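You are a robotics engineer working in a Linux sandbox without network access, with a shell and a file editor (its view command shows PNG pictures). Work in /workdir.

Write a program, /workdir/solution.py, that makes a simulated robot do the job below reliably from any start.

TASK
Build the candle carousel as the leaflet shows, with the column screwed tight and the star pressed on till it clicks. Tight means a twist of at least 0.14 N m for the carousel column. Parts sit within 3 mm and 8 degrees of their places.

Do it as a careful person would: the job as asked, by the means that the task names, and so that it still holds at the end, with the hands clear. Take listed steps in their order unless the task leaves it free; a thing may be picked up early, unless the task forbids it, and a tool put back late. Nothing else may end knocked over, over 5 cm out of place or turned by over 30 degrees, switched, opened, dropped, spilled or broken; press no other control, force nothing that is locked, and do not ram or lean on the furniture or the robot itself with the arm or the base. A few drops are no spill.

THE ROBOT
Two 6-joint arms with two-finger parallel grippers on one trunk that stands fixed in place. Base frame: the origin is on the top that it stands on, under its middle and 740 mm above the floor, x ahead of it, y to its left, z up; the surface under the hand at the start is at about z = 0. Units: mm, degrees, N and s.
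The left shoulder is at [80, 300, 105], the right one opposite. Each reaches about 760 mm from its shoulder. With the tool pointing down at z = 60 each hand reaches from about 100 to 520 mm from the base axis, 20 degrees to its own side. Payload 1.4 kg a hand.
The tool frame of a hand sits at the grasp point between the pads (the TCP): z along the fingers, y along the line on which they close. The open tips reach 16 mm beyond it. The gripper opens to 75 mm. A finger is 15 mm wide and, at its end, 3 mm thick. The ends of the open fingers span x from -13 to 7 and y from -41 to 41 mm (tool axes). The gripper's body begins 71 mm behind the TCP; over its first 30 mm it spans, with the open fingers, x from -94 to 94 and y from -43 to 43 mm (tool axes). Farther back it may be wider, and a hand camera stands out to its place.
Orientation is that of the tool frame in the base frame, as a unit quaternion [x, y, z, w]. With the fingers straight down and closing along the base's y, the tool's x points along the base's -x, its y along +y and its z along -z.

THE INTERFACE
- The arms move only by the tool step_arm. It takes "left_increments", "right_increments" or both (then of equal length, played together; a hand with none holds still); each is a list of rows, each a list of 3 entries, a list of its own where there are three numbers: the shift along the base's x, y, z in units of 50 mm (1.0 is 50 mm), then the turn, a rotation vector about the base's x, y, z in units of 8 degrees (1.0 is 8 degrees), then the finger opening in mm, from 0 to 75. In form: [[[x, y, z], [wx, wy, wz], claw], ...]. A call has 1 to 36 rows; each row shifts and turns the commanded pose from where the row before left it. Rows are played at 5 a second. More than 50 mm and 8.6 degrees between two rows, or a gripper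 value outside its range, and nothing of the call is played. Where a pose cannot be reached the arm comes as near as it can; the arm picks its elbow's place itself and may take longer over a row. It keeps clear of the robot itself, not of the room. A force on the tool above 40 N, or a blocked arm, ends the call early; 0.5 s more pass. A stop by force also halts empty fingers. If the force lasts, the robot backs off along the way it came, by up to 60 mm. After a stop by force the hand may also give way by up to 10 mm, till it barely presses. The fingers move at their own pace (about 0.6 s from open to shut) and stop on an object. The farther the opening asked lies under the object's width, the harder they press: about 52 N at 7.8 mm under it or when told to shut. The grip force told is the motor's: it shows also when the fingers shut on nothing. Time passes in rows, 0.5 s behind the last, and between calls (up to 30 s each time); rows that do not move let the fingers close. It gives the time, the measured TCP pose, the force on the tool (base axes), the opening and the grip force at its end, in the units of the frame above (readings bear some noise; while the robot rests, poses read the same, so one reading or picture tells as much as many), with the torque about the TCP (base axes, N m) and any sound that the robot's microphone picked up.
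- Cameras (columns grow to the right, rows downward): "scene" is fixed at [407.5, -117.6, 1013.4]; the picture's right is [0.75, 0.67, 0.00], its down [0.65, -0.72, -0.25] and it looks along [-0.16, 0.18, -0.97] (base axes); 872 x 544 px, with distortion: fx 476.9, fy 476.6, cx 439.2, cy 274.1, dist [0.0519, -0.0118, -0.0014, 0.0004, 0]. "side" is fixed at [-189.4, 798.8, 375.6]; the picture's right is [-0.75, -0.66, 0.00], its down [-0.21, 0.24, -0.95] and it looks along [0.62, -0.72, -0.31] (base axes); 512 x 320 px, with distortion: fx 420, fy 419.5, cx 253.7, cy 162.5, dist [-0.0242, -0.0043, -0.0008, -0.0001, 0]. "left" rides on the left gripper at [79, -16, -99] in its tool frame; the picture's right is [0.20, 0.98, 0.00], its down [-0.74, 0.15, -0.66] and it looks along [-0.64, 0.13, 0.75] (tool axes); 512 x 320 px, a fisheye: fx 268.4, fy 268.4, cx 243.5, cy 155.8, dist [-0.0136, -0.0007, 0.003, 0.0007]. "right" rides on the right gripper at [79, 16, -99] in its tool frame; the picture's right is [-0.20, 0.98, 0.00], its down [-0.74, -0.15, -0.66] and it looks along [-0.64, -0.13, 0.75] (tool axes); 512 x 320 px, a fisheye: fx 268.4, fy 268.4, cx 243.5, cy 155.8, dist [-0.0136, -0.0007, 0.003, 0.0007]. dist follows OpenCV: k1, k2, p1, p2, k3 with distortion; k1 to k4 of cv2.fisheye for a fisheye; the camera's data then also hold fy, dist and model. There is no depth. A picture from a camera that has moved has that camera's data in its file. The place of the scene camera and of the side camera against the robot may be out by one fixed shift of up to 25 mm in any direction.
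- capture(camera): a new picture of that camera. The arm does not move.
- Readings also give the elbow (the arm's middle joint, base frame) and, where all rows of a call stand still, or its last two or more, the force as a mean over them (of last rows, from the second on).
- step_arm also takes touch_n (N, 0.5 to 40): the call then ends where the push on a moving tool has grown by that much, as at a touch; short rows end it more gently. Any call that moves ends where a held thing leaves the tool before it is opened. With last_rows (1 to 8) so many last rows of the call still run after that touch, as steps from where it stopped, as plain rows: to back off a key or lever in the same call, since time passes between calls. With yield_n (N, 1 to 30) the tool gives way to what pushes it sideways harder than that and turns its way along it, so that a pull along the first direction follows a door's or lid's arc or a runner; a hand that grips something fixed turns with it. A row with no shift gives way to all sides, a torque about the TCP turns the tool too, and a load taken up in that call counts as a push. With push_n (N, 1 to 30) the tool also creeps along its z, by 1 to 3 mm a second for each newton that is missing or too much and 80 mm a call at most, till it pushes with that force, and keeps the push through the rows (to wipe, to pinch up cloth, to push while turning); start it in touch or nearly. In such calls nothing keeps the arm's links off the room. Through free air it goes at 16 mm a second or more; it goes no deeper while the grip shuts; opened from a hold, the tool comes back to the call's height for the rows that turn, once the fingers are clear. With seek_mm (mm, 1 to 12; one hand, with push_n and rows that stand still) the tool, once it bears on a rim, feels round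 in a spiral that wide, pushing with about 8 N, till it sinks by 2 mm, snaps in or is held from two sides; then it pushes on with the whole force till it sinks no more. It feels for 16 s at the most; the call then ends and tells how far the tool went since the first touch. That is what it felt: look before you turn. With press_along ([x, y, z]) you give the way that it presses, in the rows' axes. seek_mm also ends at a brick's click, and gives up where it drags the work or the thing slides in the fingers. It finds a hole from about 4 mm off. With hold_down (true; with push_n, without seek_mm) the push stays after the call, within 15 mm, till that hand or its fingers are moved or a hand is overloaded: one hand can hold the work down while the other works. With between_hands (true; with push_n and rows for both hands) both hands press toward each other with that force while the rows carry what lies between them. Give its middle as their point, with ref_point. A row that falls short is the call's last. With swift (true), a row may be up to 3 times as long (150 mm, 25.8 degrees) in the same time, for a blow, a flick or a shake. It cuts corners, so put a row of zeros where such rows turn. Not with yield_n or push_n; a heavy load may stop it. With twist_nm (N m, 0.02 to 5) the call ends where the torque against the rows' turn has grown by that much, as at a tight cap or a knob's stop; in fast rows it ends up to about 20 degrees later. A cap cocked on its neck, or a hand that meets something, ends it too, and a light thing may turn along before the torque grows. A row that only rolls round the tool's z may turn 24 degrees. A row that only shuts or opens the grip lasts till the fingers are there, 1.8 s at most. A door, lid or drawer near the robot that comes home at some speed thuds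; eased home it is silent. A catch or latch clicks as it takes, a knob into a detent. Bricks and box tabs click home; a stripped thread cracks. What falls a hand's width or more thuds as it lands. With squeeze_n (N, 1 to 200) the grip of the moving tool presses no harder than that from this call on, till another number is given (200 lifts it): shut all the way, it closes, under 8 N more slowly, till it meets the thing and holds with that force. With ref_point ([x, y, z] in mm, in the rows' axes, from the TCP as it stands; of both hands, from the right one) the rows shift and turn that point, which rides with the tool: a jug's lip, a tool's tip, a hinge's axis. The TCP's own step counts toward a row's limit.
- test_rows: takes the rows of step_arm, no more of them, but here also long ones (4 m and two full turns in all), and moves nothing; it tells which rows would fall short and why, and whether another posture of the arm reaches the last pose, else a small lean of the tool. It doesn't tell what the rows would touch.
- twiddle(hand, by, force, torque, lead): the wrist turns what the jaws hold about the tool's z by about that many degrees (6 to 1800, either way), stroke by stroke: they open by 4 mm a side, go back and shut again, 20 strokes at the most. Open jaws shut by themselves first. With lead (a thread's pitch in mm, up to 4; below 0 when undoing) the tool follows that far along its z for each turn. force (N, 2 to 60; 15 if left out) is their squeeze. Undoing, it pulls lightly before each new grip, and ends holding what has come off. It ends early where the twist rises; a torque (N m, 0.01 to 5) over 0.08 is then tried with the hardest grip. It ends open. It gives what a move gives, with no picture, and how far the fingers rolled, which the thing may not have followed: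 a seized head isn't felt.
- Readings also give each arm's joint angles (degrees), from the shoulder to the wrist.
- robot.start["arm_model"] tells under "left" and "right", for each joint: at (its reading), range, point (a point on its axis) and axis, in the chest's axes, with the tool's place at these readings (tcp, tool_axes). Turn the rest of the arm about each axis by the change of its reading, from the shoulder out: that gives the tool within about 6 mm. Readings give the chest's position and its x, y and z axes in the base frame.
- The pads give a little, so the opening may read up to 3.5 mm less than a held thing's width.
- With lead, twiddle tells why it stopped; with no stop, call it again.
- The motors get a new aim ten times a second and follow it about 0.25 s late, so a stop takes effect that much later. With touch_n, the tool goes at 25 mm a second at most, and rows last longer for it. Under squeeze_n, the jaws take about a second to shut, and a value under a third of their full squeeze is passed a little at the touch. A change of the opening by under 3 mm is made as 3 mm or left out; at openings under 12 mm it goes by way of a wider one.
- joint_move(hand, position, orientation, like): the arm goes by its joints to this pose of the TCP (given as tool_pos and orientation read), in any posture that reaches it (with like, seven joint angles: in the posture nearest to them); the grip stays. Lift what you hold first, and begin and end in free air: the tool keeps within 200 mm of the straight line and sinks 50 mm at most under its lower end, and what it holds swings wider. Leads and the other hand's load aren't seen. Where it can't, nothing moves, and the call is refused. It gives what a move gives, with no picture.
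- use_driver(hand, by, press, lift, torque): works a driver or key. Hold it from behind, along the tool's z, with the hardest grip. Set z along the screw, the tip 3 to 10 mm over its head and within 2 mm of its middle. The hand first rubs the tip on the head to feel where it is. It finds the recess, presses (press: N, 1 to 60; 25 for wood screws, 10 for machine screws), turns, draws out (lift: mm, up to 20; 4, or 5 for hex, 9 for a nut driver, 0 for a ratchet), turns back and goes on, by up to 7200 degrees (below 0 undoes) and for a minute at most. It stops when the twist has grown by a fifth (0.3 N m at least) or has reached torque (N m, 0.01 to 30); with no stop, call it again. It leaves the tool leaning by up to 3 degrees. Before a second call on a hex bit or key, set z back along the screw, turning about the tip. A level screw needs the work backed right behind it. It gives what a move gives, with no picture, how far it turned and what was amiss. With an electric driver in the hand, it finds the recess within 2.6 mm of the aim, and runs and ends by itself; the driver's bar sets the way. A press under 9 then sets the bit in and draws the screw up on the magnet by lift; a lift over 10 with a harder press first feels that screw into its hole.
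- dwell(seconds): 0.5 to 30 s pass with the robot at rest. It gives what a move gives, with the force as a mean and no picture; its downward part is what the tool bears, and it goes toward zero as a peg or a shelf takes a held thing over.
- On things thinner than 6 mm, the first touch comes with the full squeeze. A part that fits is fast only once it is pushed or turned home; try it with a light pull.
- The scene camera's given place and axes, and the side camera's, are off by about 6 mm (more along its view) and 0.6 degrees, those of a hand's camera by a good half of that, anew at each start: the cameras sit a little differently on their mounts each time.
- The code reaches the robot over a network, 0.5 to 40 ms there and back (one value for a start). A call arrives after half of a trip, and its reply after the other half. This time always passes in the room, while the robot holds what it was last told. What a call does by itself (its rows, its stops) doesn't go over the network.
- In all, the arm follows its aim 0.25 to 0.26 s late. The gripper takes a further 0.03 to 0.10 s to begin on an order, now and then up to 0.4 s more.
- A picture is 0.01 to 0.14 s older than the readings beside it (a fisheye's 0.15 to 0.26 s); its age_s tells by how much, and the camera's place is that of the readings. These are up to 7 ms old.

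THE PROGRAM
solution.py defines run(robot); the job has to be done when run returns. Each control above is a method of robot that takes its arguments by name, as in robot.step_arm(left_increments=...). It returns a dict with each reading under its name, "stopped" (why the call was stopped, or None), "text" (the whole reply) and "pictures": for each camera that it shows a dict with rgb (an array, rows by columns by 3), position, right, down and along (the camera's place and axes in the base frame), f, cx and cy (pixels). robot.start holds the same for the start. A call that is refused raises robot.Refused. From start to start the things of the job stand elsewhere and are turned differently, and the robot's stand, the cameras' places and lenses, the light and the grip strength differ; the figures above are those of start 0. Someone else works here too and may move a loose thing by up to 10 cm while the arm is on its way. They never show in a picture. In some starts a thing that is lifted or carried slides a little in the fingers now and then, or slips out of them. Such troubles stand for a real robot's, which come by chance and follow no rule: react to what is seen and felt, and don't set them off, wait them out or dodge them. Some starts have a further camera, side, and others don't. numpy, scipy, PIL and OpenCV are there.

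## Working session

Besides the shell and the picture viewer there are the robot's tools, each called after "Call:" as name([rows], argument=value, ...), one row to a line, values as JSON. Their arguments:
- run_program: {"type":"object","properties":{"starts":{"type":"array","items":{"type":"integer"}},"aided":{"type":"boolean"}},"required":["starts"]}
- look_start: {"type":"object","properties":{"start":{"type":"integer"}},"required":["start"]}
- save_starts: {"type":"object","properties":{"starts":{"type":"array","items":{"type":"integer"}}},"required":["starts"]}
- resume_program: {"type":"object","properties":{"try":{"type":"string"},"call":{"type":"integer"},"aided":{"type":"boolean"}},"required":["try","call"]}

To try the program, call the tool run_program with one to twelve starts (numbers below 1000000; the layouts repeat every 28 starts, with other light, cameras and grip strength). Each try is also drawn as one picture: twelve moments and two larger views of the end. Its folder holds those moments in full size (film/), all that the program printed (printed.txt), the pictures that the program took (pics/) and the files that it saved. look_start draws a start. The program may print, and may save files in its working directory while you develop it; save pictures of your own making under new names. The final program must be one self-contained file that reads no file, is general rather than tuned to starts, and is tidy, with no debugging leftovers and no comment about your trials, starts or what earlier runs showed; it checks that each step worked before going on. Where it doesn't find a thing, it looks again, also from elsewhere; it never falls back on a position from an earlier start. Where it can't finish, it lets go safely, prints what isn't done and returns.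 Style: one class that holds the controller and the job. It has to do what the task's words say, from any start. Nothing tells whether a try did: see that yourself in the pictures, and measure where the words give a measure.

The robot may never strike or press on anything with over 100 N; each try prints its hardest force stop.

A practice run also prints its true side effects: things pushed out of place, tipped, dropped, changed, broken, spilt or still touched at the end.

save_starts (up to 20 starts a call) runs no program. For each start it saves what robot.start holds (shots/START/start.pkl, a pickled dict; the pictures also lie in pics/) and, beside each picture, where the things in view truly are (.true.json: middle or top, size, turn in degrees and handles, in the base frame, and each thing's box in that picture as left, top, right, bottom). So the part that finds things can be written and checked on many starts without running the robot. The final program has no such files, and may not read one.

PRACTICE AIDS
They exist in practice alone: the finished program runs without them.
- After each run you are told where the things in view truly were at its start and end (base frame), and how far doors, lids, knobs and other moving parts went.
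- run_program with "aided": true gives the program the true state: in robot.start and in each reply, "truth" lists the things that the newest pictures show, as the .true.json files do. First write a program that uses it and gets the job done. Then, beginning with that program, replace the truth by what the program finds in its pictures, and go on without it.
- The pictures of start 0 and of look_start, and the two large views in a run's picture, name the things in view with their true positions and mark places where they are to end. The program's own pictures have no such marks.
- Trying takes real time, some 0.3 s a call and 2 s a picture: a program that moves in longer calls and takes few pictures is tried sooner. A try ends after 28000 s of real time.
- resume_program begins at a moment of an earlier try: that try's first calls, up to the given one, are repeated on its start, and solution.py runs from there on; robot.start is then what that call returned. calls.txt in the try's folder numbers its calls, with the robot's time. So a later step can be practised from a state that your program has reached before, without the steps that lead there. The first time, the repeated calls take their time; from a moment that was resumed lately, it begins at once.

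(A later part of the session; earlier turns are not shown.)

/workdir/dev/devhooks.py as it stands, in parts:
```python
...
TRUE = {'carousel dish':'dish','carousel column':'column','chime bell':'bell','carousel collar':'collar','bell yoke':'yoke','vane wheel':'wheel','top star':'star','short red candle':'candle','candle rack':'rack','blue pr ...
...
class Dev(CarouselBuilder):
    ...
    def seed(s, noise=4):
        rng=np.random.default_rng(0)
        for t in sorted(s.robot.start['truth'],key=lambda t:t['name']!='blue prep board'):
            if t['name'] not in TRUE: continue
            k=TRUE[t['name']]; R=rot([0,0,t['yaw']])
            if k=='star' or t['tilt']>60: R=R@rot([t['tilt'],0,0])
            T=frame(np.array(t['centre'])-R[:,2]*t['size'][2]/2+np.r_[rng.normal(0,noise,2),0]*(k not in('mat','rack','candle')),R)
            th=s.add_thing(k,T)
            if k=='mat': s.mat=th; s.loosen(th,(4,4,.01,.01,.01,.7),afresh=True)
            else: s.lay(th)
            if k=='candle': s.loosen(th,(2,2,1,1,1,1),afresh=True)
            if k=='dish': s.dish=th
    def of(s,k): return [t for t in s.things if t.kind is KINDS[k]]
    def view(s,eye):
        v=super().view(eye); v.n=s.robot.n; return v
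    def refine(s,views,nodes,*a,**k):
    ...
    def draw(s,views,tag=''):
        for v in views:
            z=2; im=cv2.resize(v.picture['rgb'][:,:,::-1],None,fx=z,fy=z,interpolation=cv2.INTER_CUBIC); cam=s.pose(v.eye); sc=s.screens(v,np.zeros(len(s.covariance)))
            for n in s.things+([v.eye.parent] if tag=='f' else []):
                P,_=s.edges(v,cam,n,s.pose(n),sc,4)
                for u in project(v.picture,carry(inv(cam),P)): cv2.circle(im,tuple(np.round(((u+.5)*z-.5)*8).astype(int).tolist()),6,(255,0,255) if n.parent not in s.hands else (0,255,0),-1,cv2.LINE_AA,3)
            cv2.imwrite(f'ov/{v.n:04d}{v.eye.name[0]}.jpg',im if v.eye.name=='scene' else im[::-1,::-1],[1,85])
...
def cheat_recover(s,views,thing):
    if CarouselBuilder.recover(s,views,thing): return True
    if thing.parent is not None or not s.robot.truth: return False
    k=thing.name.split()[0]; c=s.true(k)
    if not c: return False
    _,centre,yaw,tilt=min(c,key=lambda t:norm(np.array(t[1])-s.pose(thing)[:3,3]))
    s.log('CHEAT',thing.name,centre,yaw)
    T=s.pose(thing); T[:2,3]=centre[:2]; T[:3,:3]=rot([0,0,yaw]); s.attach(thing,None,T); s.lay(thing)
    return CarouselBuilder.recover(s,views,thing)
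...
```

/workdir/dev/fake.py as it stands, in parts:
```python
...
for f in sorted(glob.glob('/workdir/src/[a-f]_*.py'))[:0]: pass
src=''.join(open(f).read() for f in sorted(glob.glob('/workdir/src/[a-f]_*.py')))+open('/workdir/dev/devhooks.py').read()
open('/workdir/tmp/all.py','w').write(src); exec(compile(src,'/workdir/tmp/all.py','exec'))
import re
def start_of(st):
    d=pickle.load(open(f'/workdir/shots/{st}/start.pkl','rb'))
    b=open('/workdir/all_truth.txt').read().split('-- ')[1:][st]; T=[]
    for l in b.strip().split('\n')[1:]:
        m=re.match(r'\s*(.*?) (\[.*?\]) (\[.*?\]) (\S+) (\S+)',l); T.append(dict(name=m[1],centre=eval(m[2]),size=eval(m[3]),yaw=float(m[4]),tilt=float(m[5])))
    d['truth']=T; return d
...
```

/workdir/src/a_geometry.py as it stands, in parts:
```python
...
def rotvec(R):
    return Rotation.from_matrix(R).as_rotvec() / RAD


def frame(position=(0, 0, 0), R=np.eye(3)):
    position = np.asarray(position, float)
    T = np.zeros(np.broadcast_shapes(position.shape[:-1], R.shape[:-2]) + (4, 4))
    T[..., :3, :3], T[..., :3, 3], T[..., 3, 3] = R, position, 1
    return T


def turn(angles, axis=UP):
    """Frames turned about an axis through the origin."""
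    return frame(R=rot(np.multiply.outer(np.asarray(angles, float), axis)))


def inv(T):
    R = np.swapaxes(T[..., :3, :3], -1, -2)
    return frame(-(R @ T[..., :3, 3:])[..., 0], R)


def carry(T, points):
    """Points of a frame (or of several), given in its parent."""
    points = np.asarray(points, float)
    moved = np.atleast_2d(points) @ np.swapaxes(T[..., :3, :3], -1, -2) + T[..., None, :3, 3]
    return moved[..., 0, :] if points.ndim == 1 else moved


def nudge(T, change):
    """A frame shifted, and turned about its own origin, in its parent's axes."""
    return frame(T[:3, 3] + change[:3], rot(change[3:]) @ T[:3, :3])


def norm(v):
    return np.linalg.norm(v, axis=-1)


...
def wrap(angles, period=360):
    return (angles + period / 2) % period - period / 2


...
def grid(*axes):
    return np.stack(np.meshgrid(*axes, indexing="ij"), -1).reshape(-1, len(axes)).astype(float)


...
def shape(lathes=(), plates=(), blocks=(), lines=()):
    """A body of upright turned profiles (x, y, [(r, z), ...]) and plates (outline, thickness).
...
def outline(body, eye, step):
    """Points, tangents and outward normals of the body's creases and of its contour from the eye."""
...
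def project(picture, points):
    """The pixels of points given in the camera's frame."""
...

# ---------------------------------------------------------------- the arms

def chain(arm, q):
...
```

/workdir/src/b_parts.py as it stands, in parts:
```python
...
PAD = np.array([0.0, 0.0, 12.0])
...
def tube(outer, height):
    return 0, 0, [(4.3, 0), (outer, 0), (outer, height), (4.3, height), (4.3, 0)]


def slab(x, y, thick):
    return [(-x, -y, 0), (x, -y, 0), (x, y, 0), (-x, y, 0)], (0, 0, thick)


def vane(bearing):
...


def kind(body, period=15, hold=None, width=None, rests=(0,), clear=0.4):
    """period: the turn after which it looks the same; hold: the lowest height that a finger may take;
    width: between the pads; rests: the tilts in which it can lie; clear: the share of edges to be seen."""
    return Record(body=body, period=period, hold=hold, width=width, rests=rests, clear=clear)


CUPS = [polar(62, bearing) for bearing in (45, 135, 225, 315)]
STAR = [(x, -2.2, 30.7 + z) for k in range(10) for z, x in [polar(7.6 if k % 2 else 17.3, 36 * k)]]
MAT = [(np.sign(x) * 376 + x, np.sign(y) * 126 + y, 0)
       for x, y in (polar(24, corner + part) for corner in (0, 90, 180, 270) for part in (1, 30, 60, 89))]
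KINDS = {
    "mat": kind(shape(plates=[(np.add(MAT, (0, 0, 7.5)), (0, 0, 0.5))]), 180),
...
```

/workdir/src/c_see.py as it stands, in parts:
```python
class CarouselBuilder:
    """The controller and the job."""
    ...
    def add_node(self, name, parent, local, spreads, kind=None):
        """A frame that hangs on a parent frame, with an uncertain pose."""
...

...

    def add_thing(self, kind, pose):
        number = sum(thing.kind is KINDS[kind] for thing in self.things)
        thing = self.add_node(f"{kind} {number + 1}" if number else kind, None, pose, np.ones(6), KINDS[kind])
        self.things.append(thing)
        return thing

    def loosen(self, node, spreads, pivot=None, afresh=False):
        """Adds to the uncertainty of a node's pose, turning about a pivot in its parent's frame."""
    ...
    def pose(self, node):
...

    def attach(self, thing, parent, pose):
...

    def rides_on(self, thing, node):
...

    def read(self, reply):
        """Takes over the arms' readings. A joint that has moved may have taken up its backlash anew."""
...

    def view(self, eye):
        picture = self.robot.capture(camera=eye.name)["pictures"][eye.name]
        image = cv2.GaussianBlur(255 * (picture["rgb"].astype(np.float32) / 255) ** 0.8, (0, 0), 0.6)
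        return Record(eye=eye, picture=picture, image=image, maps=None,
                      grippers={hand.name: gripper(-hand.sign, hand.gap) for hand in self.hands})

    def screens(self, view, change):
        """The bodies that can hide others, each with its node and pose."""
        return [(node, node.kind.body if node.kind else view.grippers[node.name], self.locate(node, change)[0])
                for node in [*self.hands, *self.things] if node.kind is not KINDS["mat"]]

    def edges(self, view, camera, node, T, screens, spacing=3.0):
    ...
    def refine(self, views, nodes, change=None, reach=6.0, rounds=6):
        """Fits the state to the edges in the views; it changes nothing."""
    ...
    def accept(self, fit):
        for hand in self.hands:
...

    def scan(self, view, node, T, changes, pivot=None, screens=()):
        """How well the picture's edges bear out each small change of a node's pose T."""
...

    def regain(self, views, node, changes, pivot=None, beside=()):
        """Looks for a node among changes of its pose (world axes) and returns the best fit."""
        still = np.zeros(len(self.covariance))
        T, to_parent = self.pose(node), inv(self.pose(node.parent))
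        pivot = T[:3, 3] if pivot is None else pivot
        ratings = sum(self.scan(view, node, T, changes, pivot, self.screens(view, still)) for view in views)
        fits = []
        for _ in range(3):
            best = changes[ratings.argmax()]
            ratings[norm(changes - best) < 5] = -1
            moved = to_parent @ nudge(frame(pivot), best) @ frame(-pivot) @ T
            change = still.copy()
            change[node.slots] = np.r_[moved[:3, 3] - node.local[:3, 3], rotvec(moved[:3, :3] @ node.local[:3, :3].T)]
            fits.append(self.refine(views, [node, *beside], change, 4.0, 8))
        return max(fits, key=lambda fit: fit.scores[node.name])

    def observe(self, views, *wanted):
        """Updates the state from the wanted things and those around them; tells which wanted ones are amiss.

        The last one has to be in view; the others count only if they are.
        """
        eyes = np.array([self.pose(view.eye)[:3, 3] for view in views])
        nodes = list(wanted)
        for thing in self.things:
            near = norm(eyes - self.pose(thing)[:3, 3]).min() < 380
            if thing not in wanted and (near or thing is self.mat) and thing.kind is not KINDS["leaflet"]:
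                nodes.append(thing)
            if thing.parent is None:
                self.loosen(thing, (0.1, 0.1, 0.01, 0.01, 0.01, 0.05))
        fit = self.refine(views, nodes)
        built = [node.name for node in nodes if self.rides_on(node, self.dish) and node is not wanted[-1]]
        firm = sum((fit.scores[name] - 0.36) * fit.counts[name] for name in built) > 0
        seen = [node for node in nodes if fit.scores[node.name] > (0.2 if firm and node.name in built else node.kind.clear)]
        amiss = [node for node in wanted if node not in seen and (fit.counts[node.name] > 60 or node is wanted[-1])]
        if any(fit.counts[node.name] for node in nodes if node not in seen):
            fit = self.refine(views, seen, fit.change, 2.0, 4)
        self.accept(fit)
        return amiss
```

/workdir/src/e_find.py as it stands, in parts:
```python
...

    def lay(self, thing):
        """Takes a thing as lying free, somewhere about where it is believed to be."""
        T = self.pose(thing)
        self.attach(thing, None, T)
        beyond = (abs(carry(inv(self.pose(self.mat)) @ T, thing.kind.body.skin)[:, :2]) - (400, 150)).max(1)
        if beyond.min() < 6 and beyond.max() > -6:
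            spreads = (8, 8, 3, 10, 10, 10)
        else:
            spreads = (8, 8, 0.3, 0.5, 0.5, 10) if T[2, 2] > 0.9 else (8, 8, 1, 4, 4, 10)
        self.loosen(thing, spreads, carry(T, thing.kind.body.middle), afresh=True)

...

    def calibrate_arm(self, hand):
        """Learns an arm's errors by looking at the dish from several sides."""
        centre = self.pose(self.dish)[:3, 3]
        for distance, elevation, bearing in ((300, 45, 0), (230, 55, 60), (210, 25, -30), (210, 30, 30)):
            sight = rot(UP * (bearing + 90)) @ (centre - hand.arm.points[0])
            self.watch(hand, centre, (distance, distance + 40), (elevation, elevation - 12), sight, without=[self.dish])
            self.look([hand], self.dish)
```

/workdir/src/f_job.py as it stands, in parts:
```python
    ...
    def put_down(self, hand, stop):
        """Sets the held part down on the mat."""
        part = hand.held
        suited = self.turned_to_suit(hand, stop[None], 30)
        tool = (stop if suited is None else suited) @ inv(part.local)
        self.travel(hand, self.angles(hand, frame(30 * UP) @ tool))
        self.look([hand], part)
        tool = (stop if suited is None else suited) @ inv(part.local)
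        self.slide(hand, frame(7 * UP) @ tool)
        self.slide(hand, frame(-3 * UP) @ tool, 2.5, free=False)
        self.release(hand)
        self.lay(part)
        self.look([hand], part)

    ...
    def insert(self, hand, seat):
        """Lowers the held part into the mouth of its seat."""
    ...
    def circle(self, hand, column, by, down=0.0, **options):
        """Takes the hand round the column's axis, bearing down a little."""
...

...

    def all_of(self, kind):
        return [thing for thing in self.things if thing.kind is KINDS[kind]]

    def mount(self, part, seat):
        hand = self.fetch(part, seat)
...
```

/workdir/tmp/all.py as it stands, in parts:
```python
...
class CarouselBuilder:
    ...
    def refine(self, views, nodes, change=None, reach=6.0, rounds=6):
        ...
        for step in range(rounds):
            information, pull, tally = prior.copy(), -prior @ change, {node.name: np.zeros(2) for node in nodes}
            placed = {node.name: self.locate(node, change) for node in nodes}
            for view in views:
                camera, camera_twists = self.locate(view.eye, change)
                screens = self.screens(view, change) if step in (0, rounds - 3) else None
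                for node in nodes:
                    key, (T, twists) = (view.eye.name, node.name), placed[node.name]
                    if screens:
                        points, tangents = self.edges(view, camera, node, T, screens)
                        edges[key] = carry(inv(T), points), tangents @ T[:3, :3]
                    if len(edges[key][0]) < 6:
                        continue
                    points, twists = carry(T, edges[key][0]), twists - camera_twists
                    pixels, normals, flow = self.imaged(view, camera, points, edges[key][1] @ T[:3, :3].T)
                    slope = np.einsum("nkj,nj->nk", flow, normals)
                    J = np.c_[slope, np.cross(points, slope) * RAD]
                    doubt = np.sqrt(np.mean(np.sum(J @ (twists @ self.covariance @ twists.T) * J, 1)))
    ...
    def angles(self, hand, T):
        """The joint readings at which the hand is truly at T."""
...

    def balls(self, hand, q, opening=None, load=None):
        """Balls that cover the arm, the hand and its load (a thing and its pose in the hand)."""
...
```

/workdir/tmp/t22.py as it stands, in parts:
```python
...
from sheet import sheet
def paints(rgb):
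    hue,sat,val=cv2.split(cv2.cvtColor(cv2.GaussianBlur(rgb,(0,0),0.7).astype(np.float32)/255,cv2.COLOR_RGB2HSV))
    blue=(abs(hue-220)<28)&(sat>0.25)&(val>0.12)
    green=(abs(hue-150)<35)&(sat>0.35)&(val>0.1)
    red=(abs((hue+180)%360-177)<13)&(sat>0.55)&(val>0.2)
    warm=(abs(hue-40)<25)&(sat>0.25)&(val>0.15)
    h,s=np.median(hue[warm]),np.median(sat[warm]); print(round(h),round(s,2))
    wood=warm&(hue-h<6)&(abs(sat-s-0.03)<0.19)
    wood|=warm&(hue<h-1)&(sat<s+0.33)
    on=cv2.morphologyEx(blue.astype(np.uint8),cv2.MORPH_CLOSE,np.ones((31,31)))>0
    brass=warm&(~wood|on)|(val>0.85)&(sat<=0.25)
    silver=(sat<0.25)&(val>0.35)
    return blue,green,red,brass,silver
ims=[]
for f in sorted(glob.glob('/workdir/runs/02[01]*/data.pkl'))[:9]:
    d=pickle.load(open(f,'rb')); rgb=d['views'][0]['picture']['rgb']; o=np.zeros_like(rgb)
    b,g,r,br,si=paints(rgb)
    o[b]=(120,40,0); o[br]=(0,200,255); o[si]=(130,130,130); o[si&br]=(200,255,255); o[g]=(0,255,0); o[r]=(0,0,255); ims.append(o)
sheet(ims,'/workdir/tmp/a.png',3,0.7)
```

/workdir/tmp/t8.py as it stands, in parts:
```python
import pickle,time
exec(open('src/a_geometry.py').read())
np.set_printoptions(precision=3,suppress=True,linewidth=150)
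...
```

View /workdir/tmp/a.png

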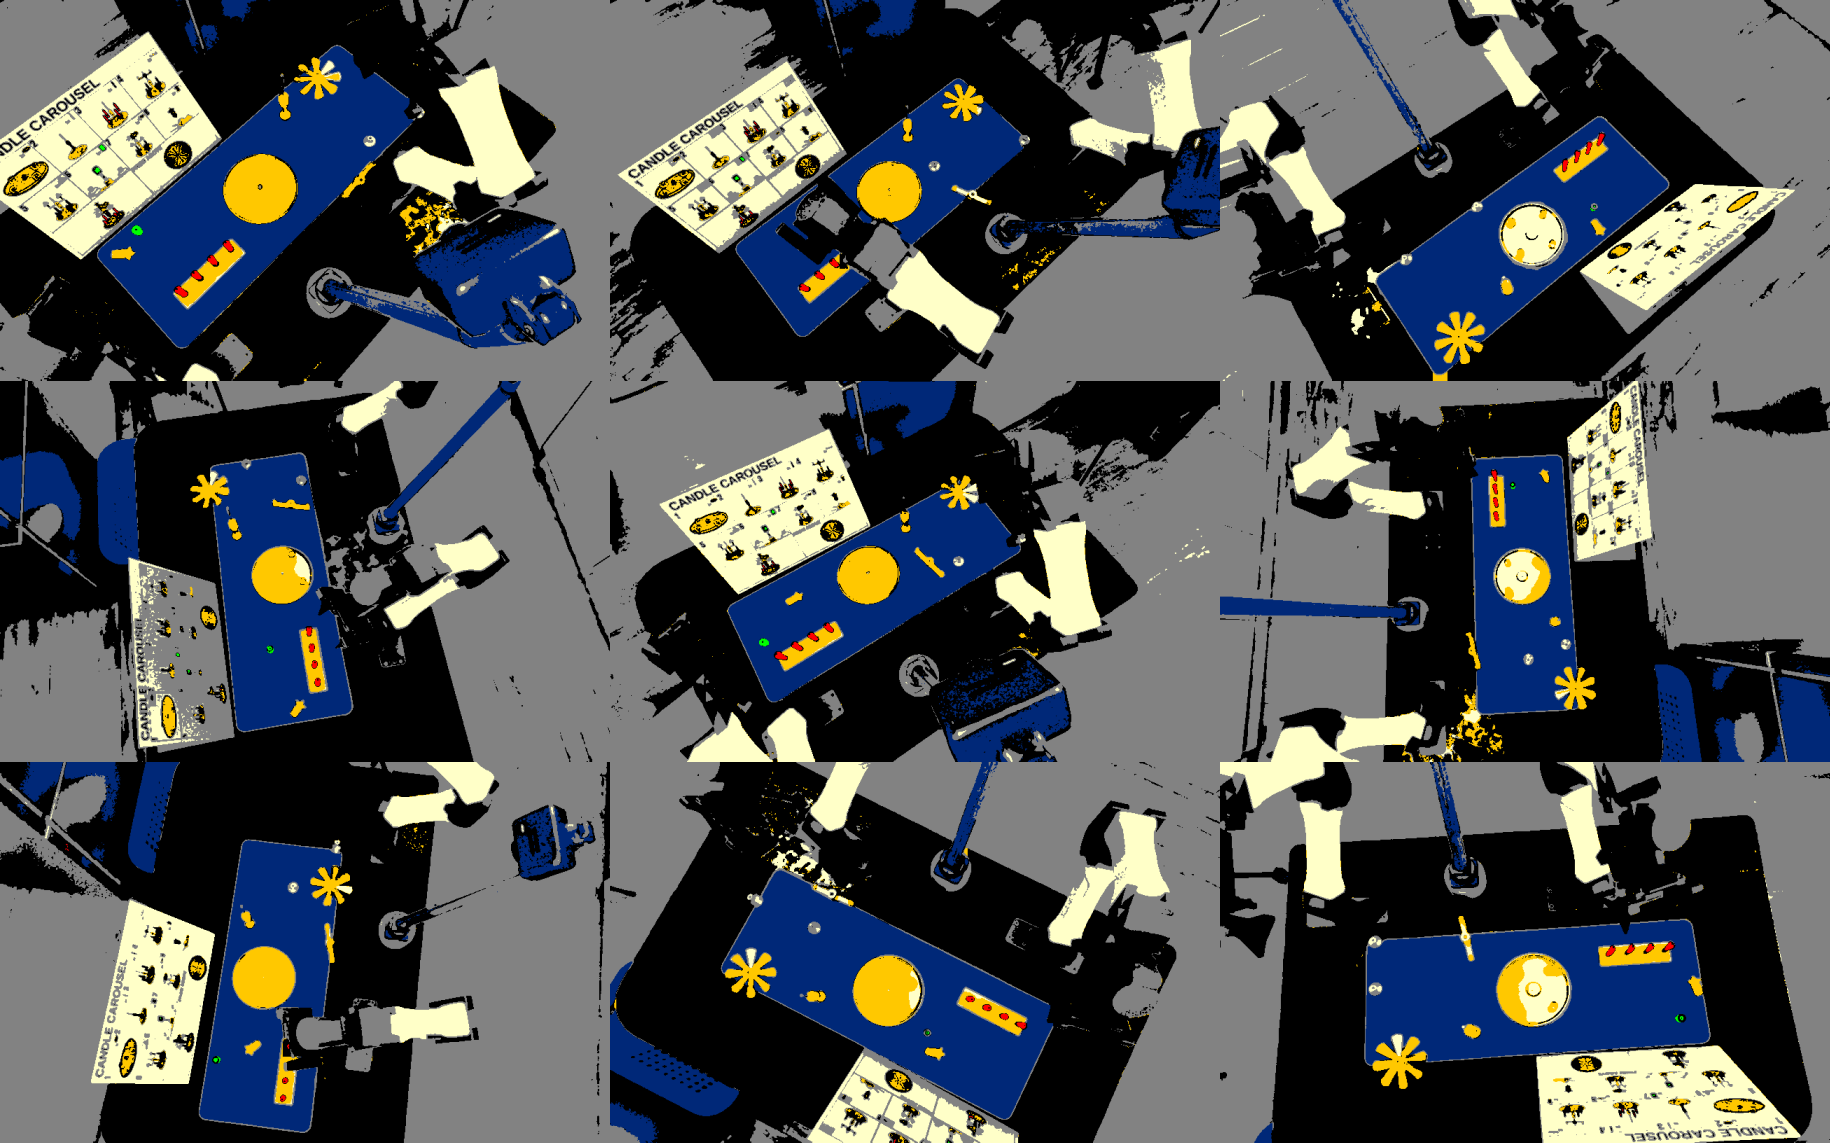

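```bash
cd /workdir; cp -r src tmp/src_0700; python - <<'E'
import re
def sub(f,a,b):
    s=open(f).read(); assert s.count(a)==1,(f,a,s.count(a)); open(f,'w').write(s.replace(a,b))
sub('src/a_geometry.py','''# ---------------------------------------------------------------- the arms
''','''def paints(rgb):
    """Which pixels have the colour of which material; brass is told from wood by the picture's own wood."""
    hue, tint, light = cv2.split(cv2.cvtColor(cv2.GaussianBlur(rgb.astype(np.float32) / 255, (0, 0), 0.7), cv2.COLOR_RGB2HSV))
    blue = (abs(hue - 220) < 28) & (tint > 0.25) & (light > 0.12)
    warm = (abs(hue - 40) < 25) & (tint > 0.25) & (light > 0.15)
    dull = warm & (tint < 0.62)
    yellower, deeper = (hue - np.median(hue[dull]), tint - np.median(tint[dull])) if dull.any() else (hue, tint)
    wood = (yellower < 6) & (abs(deeper - 0.03) < 0.19) | (yellower < -1) & (deeper < 0.33)
    wood &= cv2.morphologyEx(blue.astype(np.uint8), cv2.MORPH_CLOSE, np.ones((31, 31))) == 0
    pale = (tint < 0.25) * np.clip(light * 2.5, 0, 1)
    return {"blue": blue * 1.0, "silver": pale, "paper": np.maximum(pale * light, warm & ~wood),
            "brass": np.maximum(warm * np.where(wood, 0.15, 1), pale * np.clip(5 * light - 3.7, 0, 0.8)),
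            "green": (abs(hue - 150) < 35) * (tint > 0.35) * 1.0, "red": (abs(wrap(hue + 3)) < 13) * (tint > 0.55) * 1.0}


def sample(image, pixels, beyond):
    """The image's values at pixels, and a given value beyond its border."""
    u, v = np.moveaxis(pixels + 1.5, -1, 0).astype(int)
    return np.pad(image, 1, constant_values=beyond)[v.clip(0, len(image) + 1), u.clip(0, image.shape[1] + 1)]


def peaks(ratings, places, count, apart):
    """The indices of the best ratings whose places lie apart."""
    ratings, found = ratings.copy(), []
    while len(found) < count and np.isfinite(ratings.max()):
        found.append(ratings.argmax())
        ratings[norm(places - places[found[-1]]) < apart] = -np.inf
    return found


# ---------------------------------------------------------------- the arms
''')
s=open('src/b_parts.py').read()
s=s.replace('''def kind(body, period=15, hold=None, width=None, rests=(0,), clear=0.4):
    """period: the turn after which it looks the same; hold: the lowest height that a finger may take;
    width: between the pads; rests: the tilts in which it can lie; clear: the share of edges to be seen."""
    return Record(body=body, period=period, hold=hold, width=width, rests=rests, clear=clear)''',
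'''def kind(paint, body, period=15, hold=None, width=None, rests=(0,), clear=0.4):
    """period: the turn after which it looks the same; hold: the lowest height that a finger may take;
    width: between the pads; rests: the tilts in which it can lie; clear: the share of edges to be seen."""
    return Record(paint=paint, body=body, period=period, hold=hold, width=width, rests=rests, clear=clear)''')
a=s.index('KINDS = {'); b=s.index('TILTS =')
s=s[:a]+'''HOLES = (-66, -22, 22, 66)
KINDS = {
    "mat": kind("blue", shape(plates=[(np.add(MAT, (0, 0, 7.5)), (0, 0, 0.5))]), 180),
    "leaflet": kind("paper", shape(plates=[([(-210, -96, 0), (-210, 96, 0), (-210, 30, 265)], (420, 0, 0))]), 360),
    "dish": kind("brass", shape(
        [(0, 0, [(0, 0), (79.6, 0), (86.1, 13.2), (82.9, 13.2), (79, 8.1), (18, 8.1), (15, 14.1), (3.9, 14.1),
                 (3.9, 25), (2.9, 26), (0, 26)])]
        + [(x, y, [(11.4, 8.2), (11.4, 26.2), (9.6, 26.2), (8, 23.9), (8, 8.1)]) for x, y in CUPS]), 90),
    "rack": kind("brass", shape(
        [(x, 0, [(14, 4.4), (14, 20), (9.8, 20), (9.8, 4.4)]) for x in HOLES], [slab(85, 24, 4.4)]), 180),
    "candle": kind("red", shape(
        [(0, 0, [(0, 0), (7.5, 0), (7.5, 68), (2.5, 76), (0, 76)])]), hold=46, width=15, rests=(0, 90)),
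    "wheel": kind("brass", shape([tube(10, 24)], [vane(45 * k) for k in range(8)]), 45, hold=12, width=20),
    "yoke": kind("brass", shape(
        [tube(11, 20)] + [(x, 0, [(4.7, 3.1), (4.7, 17.7), (2.1, 17.7), (2.1, 27.7), (0.8, 29), (0, 29)]) for x in (-50, 50)],
        [slab(56, 6, 3.1)]), 180, hold=6.5, width=22, rests=(0, 90)),
    "column": kind("brass", shape(
        [(0, 0, [(0, 0), (14, 0), (14, 14), (7.7, 22.7), (7.7, 49.7), (12.5, 56.3), (12.5, 87.5), (8.7, 95.6),
                 (8.7, 100), (3.8, 100), (3.8, 176.3), (2.2, 178), (0, 178)])]), hold=72, width=25, rests=(0, 91)),
    "star": kind("brass", shape(
        [(0, 0, [(4, 0), (9, 0), (9, 14), (3.6, 23), (0, 23)])], [(STAR, (0, 4.4, 0))]),
        180, hold=2, width=18, rests=(100, 0)),
    "bell": kind("silver", shape(
        [(0, 0, [(0, 0), (19, 0), (15.2, 9.5), (7, 14), (7, 24), (2.5, 24), (2.5, 5)])]), hold=15, width=14, rests=(0, 117)),
    "collar": kind("green", shape([tube(9, 22)]), hold=7, width=18, rests=(0, 90)),
}
'''+s[b:]
open('src/b_parts.py','w').write(s)

s=open('src/c_see.py').read()
s=s.replace('''    def add_thing(self, kind, pose):
        number = sum(thing.kind is KINDS[kind] for thing in self.things)
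        thing = self.add_node(f"{kind} {number + 1}" if number else kind, None, pose, np.ones(6), KINDS[kind])
        self.things.append(thing)
        return thing
''','''    def add_thing(self, kind, parent=None, local=NOWHERE):
        number = len(self.all_of(kind))
        thing = self.add_node(f"{kind} {number + 1}" if number else kind, parent, local, (1, 1, 0.3, 1, 1, 1), KINDS[kind])
        self.things.append(thing)
        return thing

    def all_of(self, kind):
        return [thing for thing in self.things if thing.kind is KINDS[kind]]
''')
s=s.replace('''        picture = self.robot.capture(camera=eye.name)["pictures"][eye.name]
        image = cv2.GaussianBlur(255 * (picture["rgb"].astype(np.float32) / 255) ** 0.8, (0, 0), 0.6)
        return Record(eye=eye, picture=picture, image=image, maps=None,
''','''        picture = picture or self.robot.capture(camera=eye.name)["pictures"][eye.name]
        image = cv2.GaussianBlur(255 * (picture["rgb"].astype(np.float32) / 255) ** 0.8, (0, 0), 0.6)
        return Record(eye=eye, picture=picture, image=image, maps=None,
''').replace("def view(self, eye):","def view(self, eye, picture=None):")
s=s.replace('''                for node in [*self.hands, *self.things] if node.kind is not KINDS["mat"]]''','''                for node in [*self.hands, *self.things]
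                if node is not self.mat and (node.kind or view.eye is not self.scene)]''')
a=s.index('    def regain('); b=s.index('    def observe(')
s=s[:a]+'''    def regain(self, views, node, spreads, pivot, axes=np.eye(3)):
        """Searches round a node's pose, turning it about a pivot of its own, and returns the best fit."""
        dice, still = np.random.default_rng(0), np.zeros(len(self.covariance))
        screens, poses = [self.screens(view, still) for view in views], [self.pose(node)]
        for count, scale, kept in ((40000, 1, 8), (4000, 0.3, 5), (2000, 0.1, 3)):
            rated = []
            for T in poses:
                changes = ((dice.normal(size=(count, 6)) * spreads * scale).reshape(-1, 3) @ axes.T).reshape(-1, 6)
                changes[0], at = 0, carry(T, pivot)
                ratings = sum(self.scan(view, node, T, changes, at, hiding) for view, hiding in zip(views, screens))
                rated += [(ratings[i], nudge(frame(at), changes[i]) @ frame(-at) @ T)
                          for i in peaks(ratings, changes, kept if scale == 1 else 1, 7)]
            poses = [T for _, T in sorted(rated, key=lambda entry: -entry[0])[:kept]]
        fits = []
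        for moved in inv(self.pose(node.parent)) @ np.array(poses):
            change = still.copy()
            change[node.slots] = np.r_[moved[:3, 3] - node.local[:3, 3], rotvec(moved[:3, :3] @ node.local[:3, :3].T)]
            fits.append(self.refine(views, [node], change, 3.0, 7))
        return max(fits, key=lambda fit: fit.scores[node.name])

'''+s[b:]
open('src/c_see.py','w').write(s)
sub('src/b_parts.py','HOLES = (-66, -22, 22, 66)\n','HOLES = (-66, -22, 22, 66)\nNOWHERE = frame((0, 0, -9000))\n')
sub('src/f_job.py','''    def all_of(self, kind):
        return [thing for thing in self.things if thing.kind is KINDS[kind]]

''','')
s=open('src/e_find.py').read()
a=s.index('    def lay('); b=s.index('    def calibrate_arm(')
s=s[:a]+'''    def beyond_mat(self, points):
        """How far points lie outside the mat's outline."""
        return (abs(carry(inv(self.pose(self.mat)), points)[..., :2]) - (400, 150)).max(-1)

    def leeway(self, thing):
        """How freely a thing that lies about can be raised and tilted: most on the mat's edge."""
        T = self.pose(thing)
        if thing is self.mat or thing.kind is KINDS["leaflet"]:
            return np.array([0.02, 0.02, 0.02])
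        beyond = self.beyond_mat(carry(T, thing.kind.body.skin))
        if beyond.min() < 6 and beyond.max() > -6 and self.beyond_mat(carry(T, thing.kind.body.middle)) > -14:
            return np.array([3, 14, 14])
        return np.array([0.3, 0.5, 0.5] if T[2, 2] > 0.9 else [1, 5, 5])

    def lay(self, thing, T, doubt=8):
        """Takes a thing as lying free, somewhere about a pose."""
        self.attach(thing, None, T)
        self.loosen(thing, (doubt, doubt, *self.leeway(thing), 12), carry(T, thing.kind.body.middle), afresh=True)

    def look(self, hands, *wanted):
        """Looks at some things and finds them again if they have shifted; fails if one isn't there."""
        views = [self.view(hand.eye) for hand in hands]
        for thing in self.observe(views, *wanted):
            if not self.recover(views, thing):
                raise RuntimeError(f"the {thing.name} is not where it was")

    def recover(self, views, thing, doubt=12):
        """Looks for a thing close to its believed pose: slid in the fingers, or shifted on its base."""
        if thing.parent in self.hands:
            self.loosen(thing, (3, 0.3, 3, 1, 6, 3), PAD)
            fit = self.regain(views, thing, (6, 0.5, 6, 1, 12, 5), carry(inv(thing.local), PAD), self.pose(thing.parent)[:3, :3])
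        else:
            self.loosen(thing, (4, 4, 0.1, 0.1, 0.1, 3))
            fit = self.regain(views, thing, (doubt, doubt, *self.leeway(thing), 8), thing.kind.body.middle)
        if fit.scores[thing.name] < thing.kind.clear:
            return False
        self.accept(fit)
        return not self.observe(views, thing)

    def unexplained(self, view, thing):
        """The pixels that no other known thing covers."""
        free, camera = np.ones(view.image.shape[:2], np.uint8), inv(self.pose(view.eye))
        for other in self.things:
            local = carry(camera @ self.pose(other), other.kind.body.skin)
            if other is not self.mat and not self.rides_on(other, thing) and (local[:, 2] > 0.3 * norm(local)).all():
                cv2.fillConvexPoly(free, cv2.convexHull(project(view.picture, local).round().astype(np.int32)), 0)
        return cv2.erode(free, np.ones((5, 5)))

    def sightings(self, view, thing):
        """The poses on the table at which a thing, and what rides on it, fills its colour best; with ratings."""
        kind, camera = thing.kind, inv(self.pose(view.eye))
        colours, free = paints(view.picture["rgb"]), self.unexplained(view, thing) | (thing is self.mat)
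        riders = [other for other in self.things if self.rides_on(other, thing)]
        step = max(kind.body.radius / 25, 3)
        spots = grid(np.arange(100, 680, step), np.arange(-680, 681, step), [0])
        spots[:, 2] = 8 * (self.beyond_mat(spots) < 0) * (thing is not self.mat)
        turns = np.arange(0, 360, 15 if kind.period == 15 else 7.5)
        if kind is KINDS["leaflet"]:
            turns = turns[abs(turns - 270) < 50]
        poses, ratings = [], []
        for tilt in kind.rests:
            rest = turn(tilt, (1, 0, 0)) @ frame(-kind.body.middle)
            rest[2, 3] -= carry(rest, kind.body.skin)[:, 2].min()
            middles = carry(camera, spots + carry(rest, kind.body.middle))
            coloured = cv2.dilate(colours[kind.paint] * free, np.ones((5, 5)))
            likely = spots[(sample(coloured, project(view.picture, middles), 0) > 0.3) & (middles[:, 2] > 0)]
            for T in turn(turns[turns < (360 if tilt else kind.period)]) @ rest:
                rating = -0.08 * (tilt != kind.rests[0])
                for rider in riders:
                    body = rider.kind.body
                    skin = body.skin[np.linspace(0, len(body.skin) - 1, 50).astype(int)] - body.middle
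                    points = carry(camera @ T @ inv(self.pose(thing)) @ self.pose(rider), body.middle + np.vstack([0.85 * skin, 1.6 * skin]))
                    pixels = project(view.picture, (likely[:, None] @ camera[:3, :3].T + points).astype(np.float32))
                    cover = sample(colours[rider.kind.paint] * free, pixels, 0.3)
                    rating += (cover[:, :50].mean(1) - 0.5 * cover[:, 50:].mean(1)) / len(riders)
                poses.append(frame(likely) @ T)
                ratings.append(rating)
        poses, ratings = np.concatenate(poses), np.concatenate(ratings)
        marks = carry(poses, kind.body.middle + np.diag((0, 0, 20))[1:]).reshape(-1, 6)
        best = peaks(ratings, marks, 6, max(5 * step, 25)) if len(poses) else []
        return [(ratings[i], poses[i]) for i in best if ratings[i] > 0.45 * ratings[best[0]]]

    def hunt(self, view, thing):
        """Searches a picture for a thing anywhere on the table; returns how sure the find is."""
        finds = [(0, self.pose(thing), None)]
        for rating, T in self.sightings(view, thing):
            self.lay(thing, T, 40)
            reach = max(thing.kind.body.radius / 25, 3)
            fit = self.regain([view], thing, (reach, reach, *self.leeway(thing), 5), thing.kind.body.middle)
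            finds.append((rating + fit.scores[thing.name], T, fit))
        sure, T, fit = max(finds, key=lambda find: find[0])
        self.lay(thing, T, 40)
        if fit:
            self.accept(fit)
        self.finds = [(round(f[0], 2), round(f[2].scores[thing.name], 2)) for f in finds[1:]]
        return sure

    def shadow(self, picture, hand, q):
        """How far each pixel of the scene picture lies from an arm at some angles."""
        centres, radii = self.balls(hand, q)
        local, free = carry(inv(self.pose(self.scene)), centres), np.ones(picture["rgb"].shape[:2], np.uint8)
        for pixel, radius in zip(project(picture, local), (radii + 10) * picture["f"] / local[:, 2]):
            cv2.circle(free, pixel.round().astype(int).tolist(), int(radius), 0, -1)
        return np.minimum(cv2.distanceTransform(free, cv2.DIST_L2, 3), 35)

'''+s[b:]
open('src/e_find.py','w').write(s)
sub('src/f_job.py','self.lay(part)','self.lay(part, self.pose(part))')
s=open('dev/devhooks.py').read()
s=s.replace("th=s.add_thing(k,T)","th=s.add_thing(k,None,T)").replace("else: s.lay(th)","else: s.lay(th,T)").replace("s.attach(thing,None,T); s.lay(thing)","s.lay(thing,T)")
s=s.replace("def view(s,eye):\n        v=super().view(eye)","def view(s,eye,picture=None):\n        v=super().view(eye,picture)")
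open('dev/devhooks.py','w').write(s)
E
cat > tmp/t23.py <<'E'
exec(open('/workdir/dev/fake.py').read())
sys.path.insert(0,'/workdir/dev')
from sheet import sheet
CarouselBuilder_hunt=CarouselBuilder.hunt
def load(tag):
    if '_' in tag:
        d=pickle.load(open(f'/workdir/runs/{tag}/data.pkl','rb')); st=d['start']; st['truth']=start_of(int(tag.split('start')[1])%28)['truth']
    else: st=start_of(int(tag)); d=None
    os.chdir('/workdir/tmp'); s=Dev(Record(start=st,Refused=Exception))
    if d:
        pics=[v['picture'] for v in d['views'][:2]]
        free=[np.minimum(*[s.shadow(pics[0],h,q) for h,q in zip(s.hands,v['q'])]) for v in d['views'][:2]]
        w=cv2.GaussianBlur((free[1]>free[0]).astype(np.float32),(0,0),2)[...,None]
        pic=dict(pics[0],rgb=(pics[0]['rgb']*(1-w)+pics[1]['rgb']*w).astype(np.uint8))
    else: pic=st['pictures']['scene']
    return s,d,s.view(s.scene,pic)
if __name__=='__main__':
  for tag in sys.argv[1:]:
    t0=time.time(); s,d,v=load(tag); out=[]
    for k in KINDS:
        if k=='candle': continue
        for _ in range(2 if k=='bell' else 1):
            th=s.add_thing(k)
            if k=='mat': s.mat=th
            if k=='dish': s.dish=th
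            if k=='rack':
                for x in HOLES: s.add_thing('candle',th,frame((x,0,4.6)))
            sure=CarouselBuilder.hunt(s,v,th); T=s.pose(th); c=carry(T,th.kind.body.middle)
            tr=min([t for t in s.robot.start['truth'] if TRUE.get(t['name'])==k],key=lambda t:norm(c[:2]-t['centre'][:2]))
            e=c[:2]-tr['centre'][:2]
            if k=='dish': e0=e
            ey=wrap(np.degrees(np.arctan2(T[1,0],T[0,0]))-tr['yaw'],th.kind.period if T[2,2]>.7 else 360) if th.kind.period>15 else 0
            et=np.degrees(np.arccos(T[2,2]))-tr['tilt']
            f=sorted(s.finds,reverse=True)
            if k not in('mat','leaflet','dish'): e=e-e0
            bad=norm(e)>(45 if k in('mat','leaflet','dish') else 14) or abs(ey)>8 or abs(et)>12
            out.append(f"{k[:3]}{'!!' if bad else ''} {sure:.2f}/{f[0][1] if f else 0:.2f}"+(f"(e{norm(e):.0f} y{ey:.0f} t{et:.0f})" if bad else '')+(f"[{f[1][0]:.2f}]" if len(f)>1 and f[1][0]>sure-.15 and k!='bell' else ''))
    v.n=int(tag.split('start')[-1]); s.draw([v])
    print(tag,*out,f'{time.time()-t0:.0f}s',flush=True)
E
python tmp/t23.py 020_start31 020_start39 & python tmp/t23.py 021_start28 021_start49; wait
```

```text
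Traceback (most recent call last):
  File "/workdir/tmp/t23.py", line 28, in <module>
    sure=CarouselBuilder.hunt(s,v,th); T=s.pose(th); c=carry(T,th.kind.body.middle)
  File "/workdir/tmp/all.py", line 1071, in hunt
    fit = self.regain([view], thing, (reach, reach, *self.leeway(thing), 5), thing.kind.body.middle)
  File "/workdir/tmp/all.py", line 692, in regain
    fits.append(self.refine(views, [node], change, 3.0, 7))
                ~~~~~~~~~~~^^^^^^^^^^^^^^^^^^^^^^^^^^^^^^^
  File "/workdir/tmp/all.py", line 1471, in refine
    fit=super().refine(views,nodes,*a,**k); fit.views=views; fit.nodes=nodes; s.fits.append(fit) if hasattr(s,'fits') else None; return fit
  File "/workdir/tmp/all.py", line 631, in refine
    if len(edges[key][0]) < 6:
           ~~~~~^^^^^
KeyError: ('scene', 'mat')
Traceback (most recent call last):
  File "/workdir/tmp/t23.py", line 28, in <module>
    sure=CarouselBuilder.hunt(s,v,th); T=s.pose(th); c=carry(T,th.kind.body.middle)
  File "/workdir/tmp/all.py", line 1071, in hunt
    fit = self.regain([view], thing, (reach, reach, *self.leeway(thing), 5), thing.kind.body.middle)
  File "/workdir/tmp/all.py", line 692, in regain
    fits.append(self.refine(views, [node], change, 3.0, 7))
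                ~~~~~~~~~~~^^^^^^^^^^^^^^^^^^^^^^^^^^^^^^^
  File "/workdir/tmp/all.py", line 1471, in refine
    fit=super().refine(views,nodes,*a,**k); fit.views=views; fit.nodes=nodes; s.fits.append(fit) if hasattr(s,'fits') else None; return fit
  File "/workdir/tmp/all.py", line 631, in refine
    if len(edges[key][0]) < 6:
           ~~~~~^^^^^
KeyError: ('scene', 'mat')
```

```bash
cd /workdir; python - <<'E'
s=open('src/c_see.py').read()
s=s.replace("                    if screens:\n","                    if screens is not None:\n")
open('src/c_see.py','w').write(s)
s=open('dev/fake.py').read()
s=s.replace("open('/workdir/tmp/all.py','w').write(src);","open(f'/workdir/tmp/all{os.getpid()}.py','w').write(src); os.replace(f'/workdir/tmp/all{os.getpid()}.py','/workdir/tmp/all.py');")
open('dev/fake.py','w').write(s)
E
python tmp/t23.py 020_start31 020_start39 & python tmp/t23.py 021_start28 021_start49; wait
```

```text
020_start31 mat 1.66/0.82 lea 1.29/0.52[1.28] dis 1.63/0.76[1.63] rac 1.41/0.81 whe 1.51/0.86[1.45] yok 1.51/0.74 col 1.25/0.72 sta 1.55/0.71 bel 1.56/0.85 bel!! 0.96/0.35(e575 y0 t128) col 1.65/0.85 25s
021_start28 mat 1.45/0.86[1.39] lea 1.28/0.56[1.23] dis 1.64/0.76[1.61] rac 1.34/0.73 whe 1.48/0.81[1.38] yok 1.50/0.80[1.40] col 1.29/0.71[1.20] sta 1.57/0.77 bel 1.60/0.86 bel 1.53/0.80 col 1.33/0.76 27s
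020_start39 mat 1.35/0.59[1.28] lea 1.19/0.45[1.13] dis 1.48/0.71[1.34] rac 1.29/0.76 whe 1.52/0.90[1.49] yok!! 0.97/0.50(e11 y-1 t-90)[0.86] col 1.51/0.74 sta 1.65/0.83 bel 1.43/0.73 bel 1.33/0.63 col 1.11/0.84 24s
021_start49 mat!! 1.30/0.53(e59 y-0 t0)[1.22] lea 1.45/0.93 dis 1.68/0.80[1.63] rac 1.32/0.72 whe 1.50/0.88[1.46] yok 1.29/0.72[1.17] col 1.39/0.74 sta 1.65/0.79 bel 1.42/0.72 bel!! 1.15/0.45(e19 y0 t98) col 1.18/0.93 23s
```

```bash
cd /workdir; python - <<'E'
s=open('src/e_find.py').read()
s=s.replace("body.middle + np.vstack([0.85 * skin, 1.6 * skin]))","body.middle + np.vstack([skin - margin * skin, skin + 4 * margin * skin]))")
s=s.replace("                    points = carry(camera @ T","                    margin = min(0.15, 18 / body.radius)\n                    points = carry(camera @ T")
open('src/e_find.py','w').write(s)
s=open('tmp/t23.py').read()
s=s.replace('''+(f"[{f[1][0]:.2f}]" if len(f)>1 and f[1][0]>sure-.15 and k!='bell' else '')''','')
s=s.replace('''out.append(f"{k[:3]}{'!!' if bad else ''} {sure:.2f}/{f[0][1] if f else 0:.2f}"+(f"(e{norm(e):.0f} y{ey:.0f} t{et:.0f})" if bad else ''))''','''out.append(f"{k[:3]}{'!!' if bad else ''} {sure:.2f}/{f[0][1] if f else 0:.2f}"+(f"(e{norm(e):.0f} y{ey:.0f} t{et:.0f})" if bad else '')) if bad or sure<1.2 else None''')
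open('tmp/t23.py','w').write(s)
E
(python tmp/t23.py 020_start37 021_start36 021_start41 021_start47 021_start49 $(seq 0 13) > tmp/o1.txt 2>&1 &  python tmp/t23.py 021_start53 021_start59 020_start39 021_start28 $(seq 14 27) > tmp/o2.txt 2>&1; wait); cat tmp/o1.txt tmp/o2.txt
```

```text
Still running in the background as job /tmp/bash_jobs.1000/12c6e2319c78 (pid 4266).
```

```bash
cd /workdir; sleep 20; cat tmp/o1.txt tmp/o2.txt
```

```text
020_start37 rac 1.19/0.66 col 1.18/0.60 25s
021_start36 mat!! 1.33/0.62(e77 y-0 t0) dis!! 1.43/0.55(e19 y11 t0) col 1.17/0.69 bel!! 1.54/0.83(e4 y0 t118) bel!! 1.21/0.57(e131 y0 t101) 33s
021_start41 lea 1.20/0.55 bel!! 1.33/0.66(e9 y0 t119) 24s
021_start47 mat!! 1.32/0.68(e145 y0 t0) rac 1.18/0.60 bel!! 1.12/0.47(e16 y0 t98) 20s
021_start49 mat!! 1.18/0.52(e62 y-0 t0) bel!! 1.19/0.50(e16 y0 t95) col 1.16/0.93 16s
0 mat!! 1.16/0.59(e200 y0 t0) lea 0.99/0.44 sta!! 1.13/0.54(e12 y-74 t-100) bel!! 1.24/0.55(e6 y0 t119) bel!! 1.11/0.45(e12 y0 t120) col!! 1.50/0.88(e3 y0 t19) 42s
1 mat!! 1.19/0.59(e66 y-0 t0) lea 1.17/0.53 whe!! 0.73/0.19(e41 y-5 t0) bel!! 1.02/0.37(e640 y0 t113) 57s
2 mat!! 1.13/0.58(e225 y1 t0) lea 1.02/0.41 rac 1.18/0.72 bel!! 1.31/0.60(e2 y0 t118) 42s
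3 mat 1.06/0.64 lea 1.04/0.47 yok!! 1.30/0.56(e4 y-1 t-12) col 1.03/0.46 bel!! 1.21/0.50(e12 y0 t120) 49s
4 mat!! 1.00/0.54(e90 y-0 t0) lea!! 0.69/0.27(e311 y-0 t0) dis!! 0.67/0.13(e532 y15 t0) rac!! 0.52/0.35(e638 y33 t0) whe!! 1.31/0.71(e532 y1 t0) yok!! 1.57/0.73(e530 y0 t0) col!! 1.46/0.69(e531 y0 t0) sta!! 1.12/0.37(e132 y-3 t1) bel!! 1.36/0.68(e529 y0 t0) bel!! 1.20/0.49(e1031 y0 t113) col!! 0.00/0.00(e345 y0 t0) 50s
5 mat!! 1.10/0.61(e56 y0 t0) lea 1.06/0.40 rac 1.14/0.68 sta!! 1.18/0.44(e13 y-166 t1) bel!! 1.16/0.49(e13 y0 t117) 41s
6 mat!! 1.13/0.55(e89 y-0 t0) lea 1.04/0.61 whe!! 0.60/0.09(e316 y-10 t0) 43s
7 mat!! 1.26/0.54(e124 y0 t0) lea 1.13/0.57 whe!! 0.61/0.10(e103 y-12 t18) col 1.19/0.61 42s
8 mat!! 1.21/0.55(e158 y0 t0) lea 1.16/0.56 whe!! 0.77/0.22(e34 y19 t0) col 1.20/0.64 bel!! 1.31/0.61(e7 y0 t105) 49s
9 mat!! 1.06/0.51(e73 y-0 t0) yok!! 1.08/0.40(e541 y64 t-8) 54s
021_start53 mat 1.02/0.58 21s
021_start59 bel!! 1.14/0.49(e385 y0 t113) 23s
020_start39 mat!! 1.09/0.59(e93 y0 t0) lea 1.08/0.47 yok!! 0.99/0.51(e13 y-1 t-90) bel!! 1.34/0.65(e3 y0 t124) col 1.05/0.84 25s
021_start28 mat!! 1.34/0.67(e108 y1 t0) 23s
14 mat!! 1.14/0.55(e76 y-0 t0) lea 1.09/0.60 col 1.19/0.62 bel!! 1.25/0.59(e7 y0 t130) col 1.10/0.47 31s
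15 mat!! 1.19/0.60(e177 y-0 t0) lea 1.10/0.44 bel!! 1.35/0.64(e10 y0 t136) 49s
16 mat!! 1.23/0.64(e204 y1 t0) lea 1.07/0.42 bel!! 1.25/0.56(e10 y0 t120) col!! 0.00/0.00(e637 y0 t0) 89s
17 mat!! 1.24/0.57(e91 y-0 t0) lea!! 0.81/0.24(e144 y58 t0) rac!! 0.60/0.43(e378 y16 t0) sta!! 1.06/0.46(e135 y28 t-100) bel!! 1.02/0.36(e838 y0 t112) col!! 0.28/0.16(e198 y0 t0) 62s
18 lea!! 0.66/0.20(e165 y9 t0) dis!! 0.67/0.16(e412 y-20 t0) rac!! 1.26/0.71(e407 y-0 t0) whe!! 0.67/0.17(e741 y2 t0) yok!! 1.52/0.66(e412 y-1 t0) col!! 0.93/0.35(e311 y0 t0) sta!! 1.10/0.40(e287 y-28 t-100) bel!! 1.15/0.45(e354 y0 t110) bel!! 0.96/0.25(e272 y0 t0) col!! 0.78/0.62(e520 y0 t88) 50s
19 mat 1.13/0.74 dis!! 1.23/0.51(e14 y20 t0) whe!! 1.08/0.55(e6 y22 t0) yok!! 1.05/0.41(e186 y84 t0) bel!! 1.26/0.57(e15 y0 t119) bel!! 1.35/0.65(e15 y0 t103) col 1.06/0.94 55s
20 mat!! 1.27/0.63(e200 y0 t0) lea 1.08/0.47 sta!! 1.32/0.67(e10 y-39 t-100) bel!! 1.11/0.44(e808 y0 t119) 41s
21 mat!! 0.97/0.53(e203 y0 t0) lea!! 1.22/0.46(e47 y0 t0) whe!! 0.70/0.18(e278 y20 t10) yok!! 1.07/0.44(e778 y-4 t89) bel!! 1.11/0.43(e195 y0 t118) col 0.92/0.84 41s
22 mat!! 1.32/0.64(e187 y0 t0) lea 1.05/0.45 rac 1.20/0.76 sta!! 1.07/0.44(e384 y-44 t-0) col!! 0.76/0.57(e4 y0 t89) 44s
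23 mat!! 1.16/0.51(e119 y-0 t0) lea!! 0.73/0.30(e317 y2 t0) dis!! 0.67/0.11(e451 y0 t0) rac!! 0.61/0.46(e524 y-1 t0) whe!! 0.62/0.09(e425 y10 t0) yok!! 1.57/0.80(e439 y0 t0) col!! 1.41/0.69(e441 y0 t0) sta!! 1.64/0.76(e438 y0 t-2) bel!! 1.12/0.42(e325 y0 t116) bel!! 1.10/0.41(e451 y0 t119) col!! 0.36/0.32(e422 y0 t0) 40s
```

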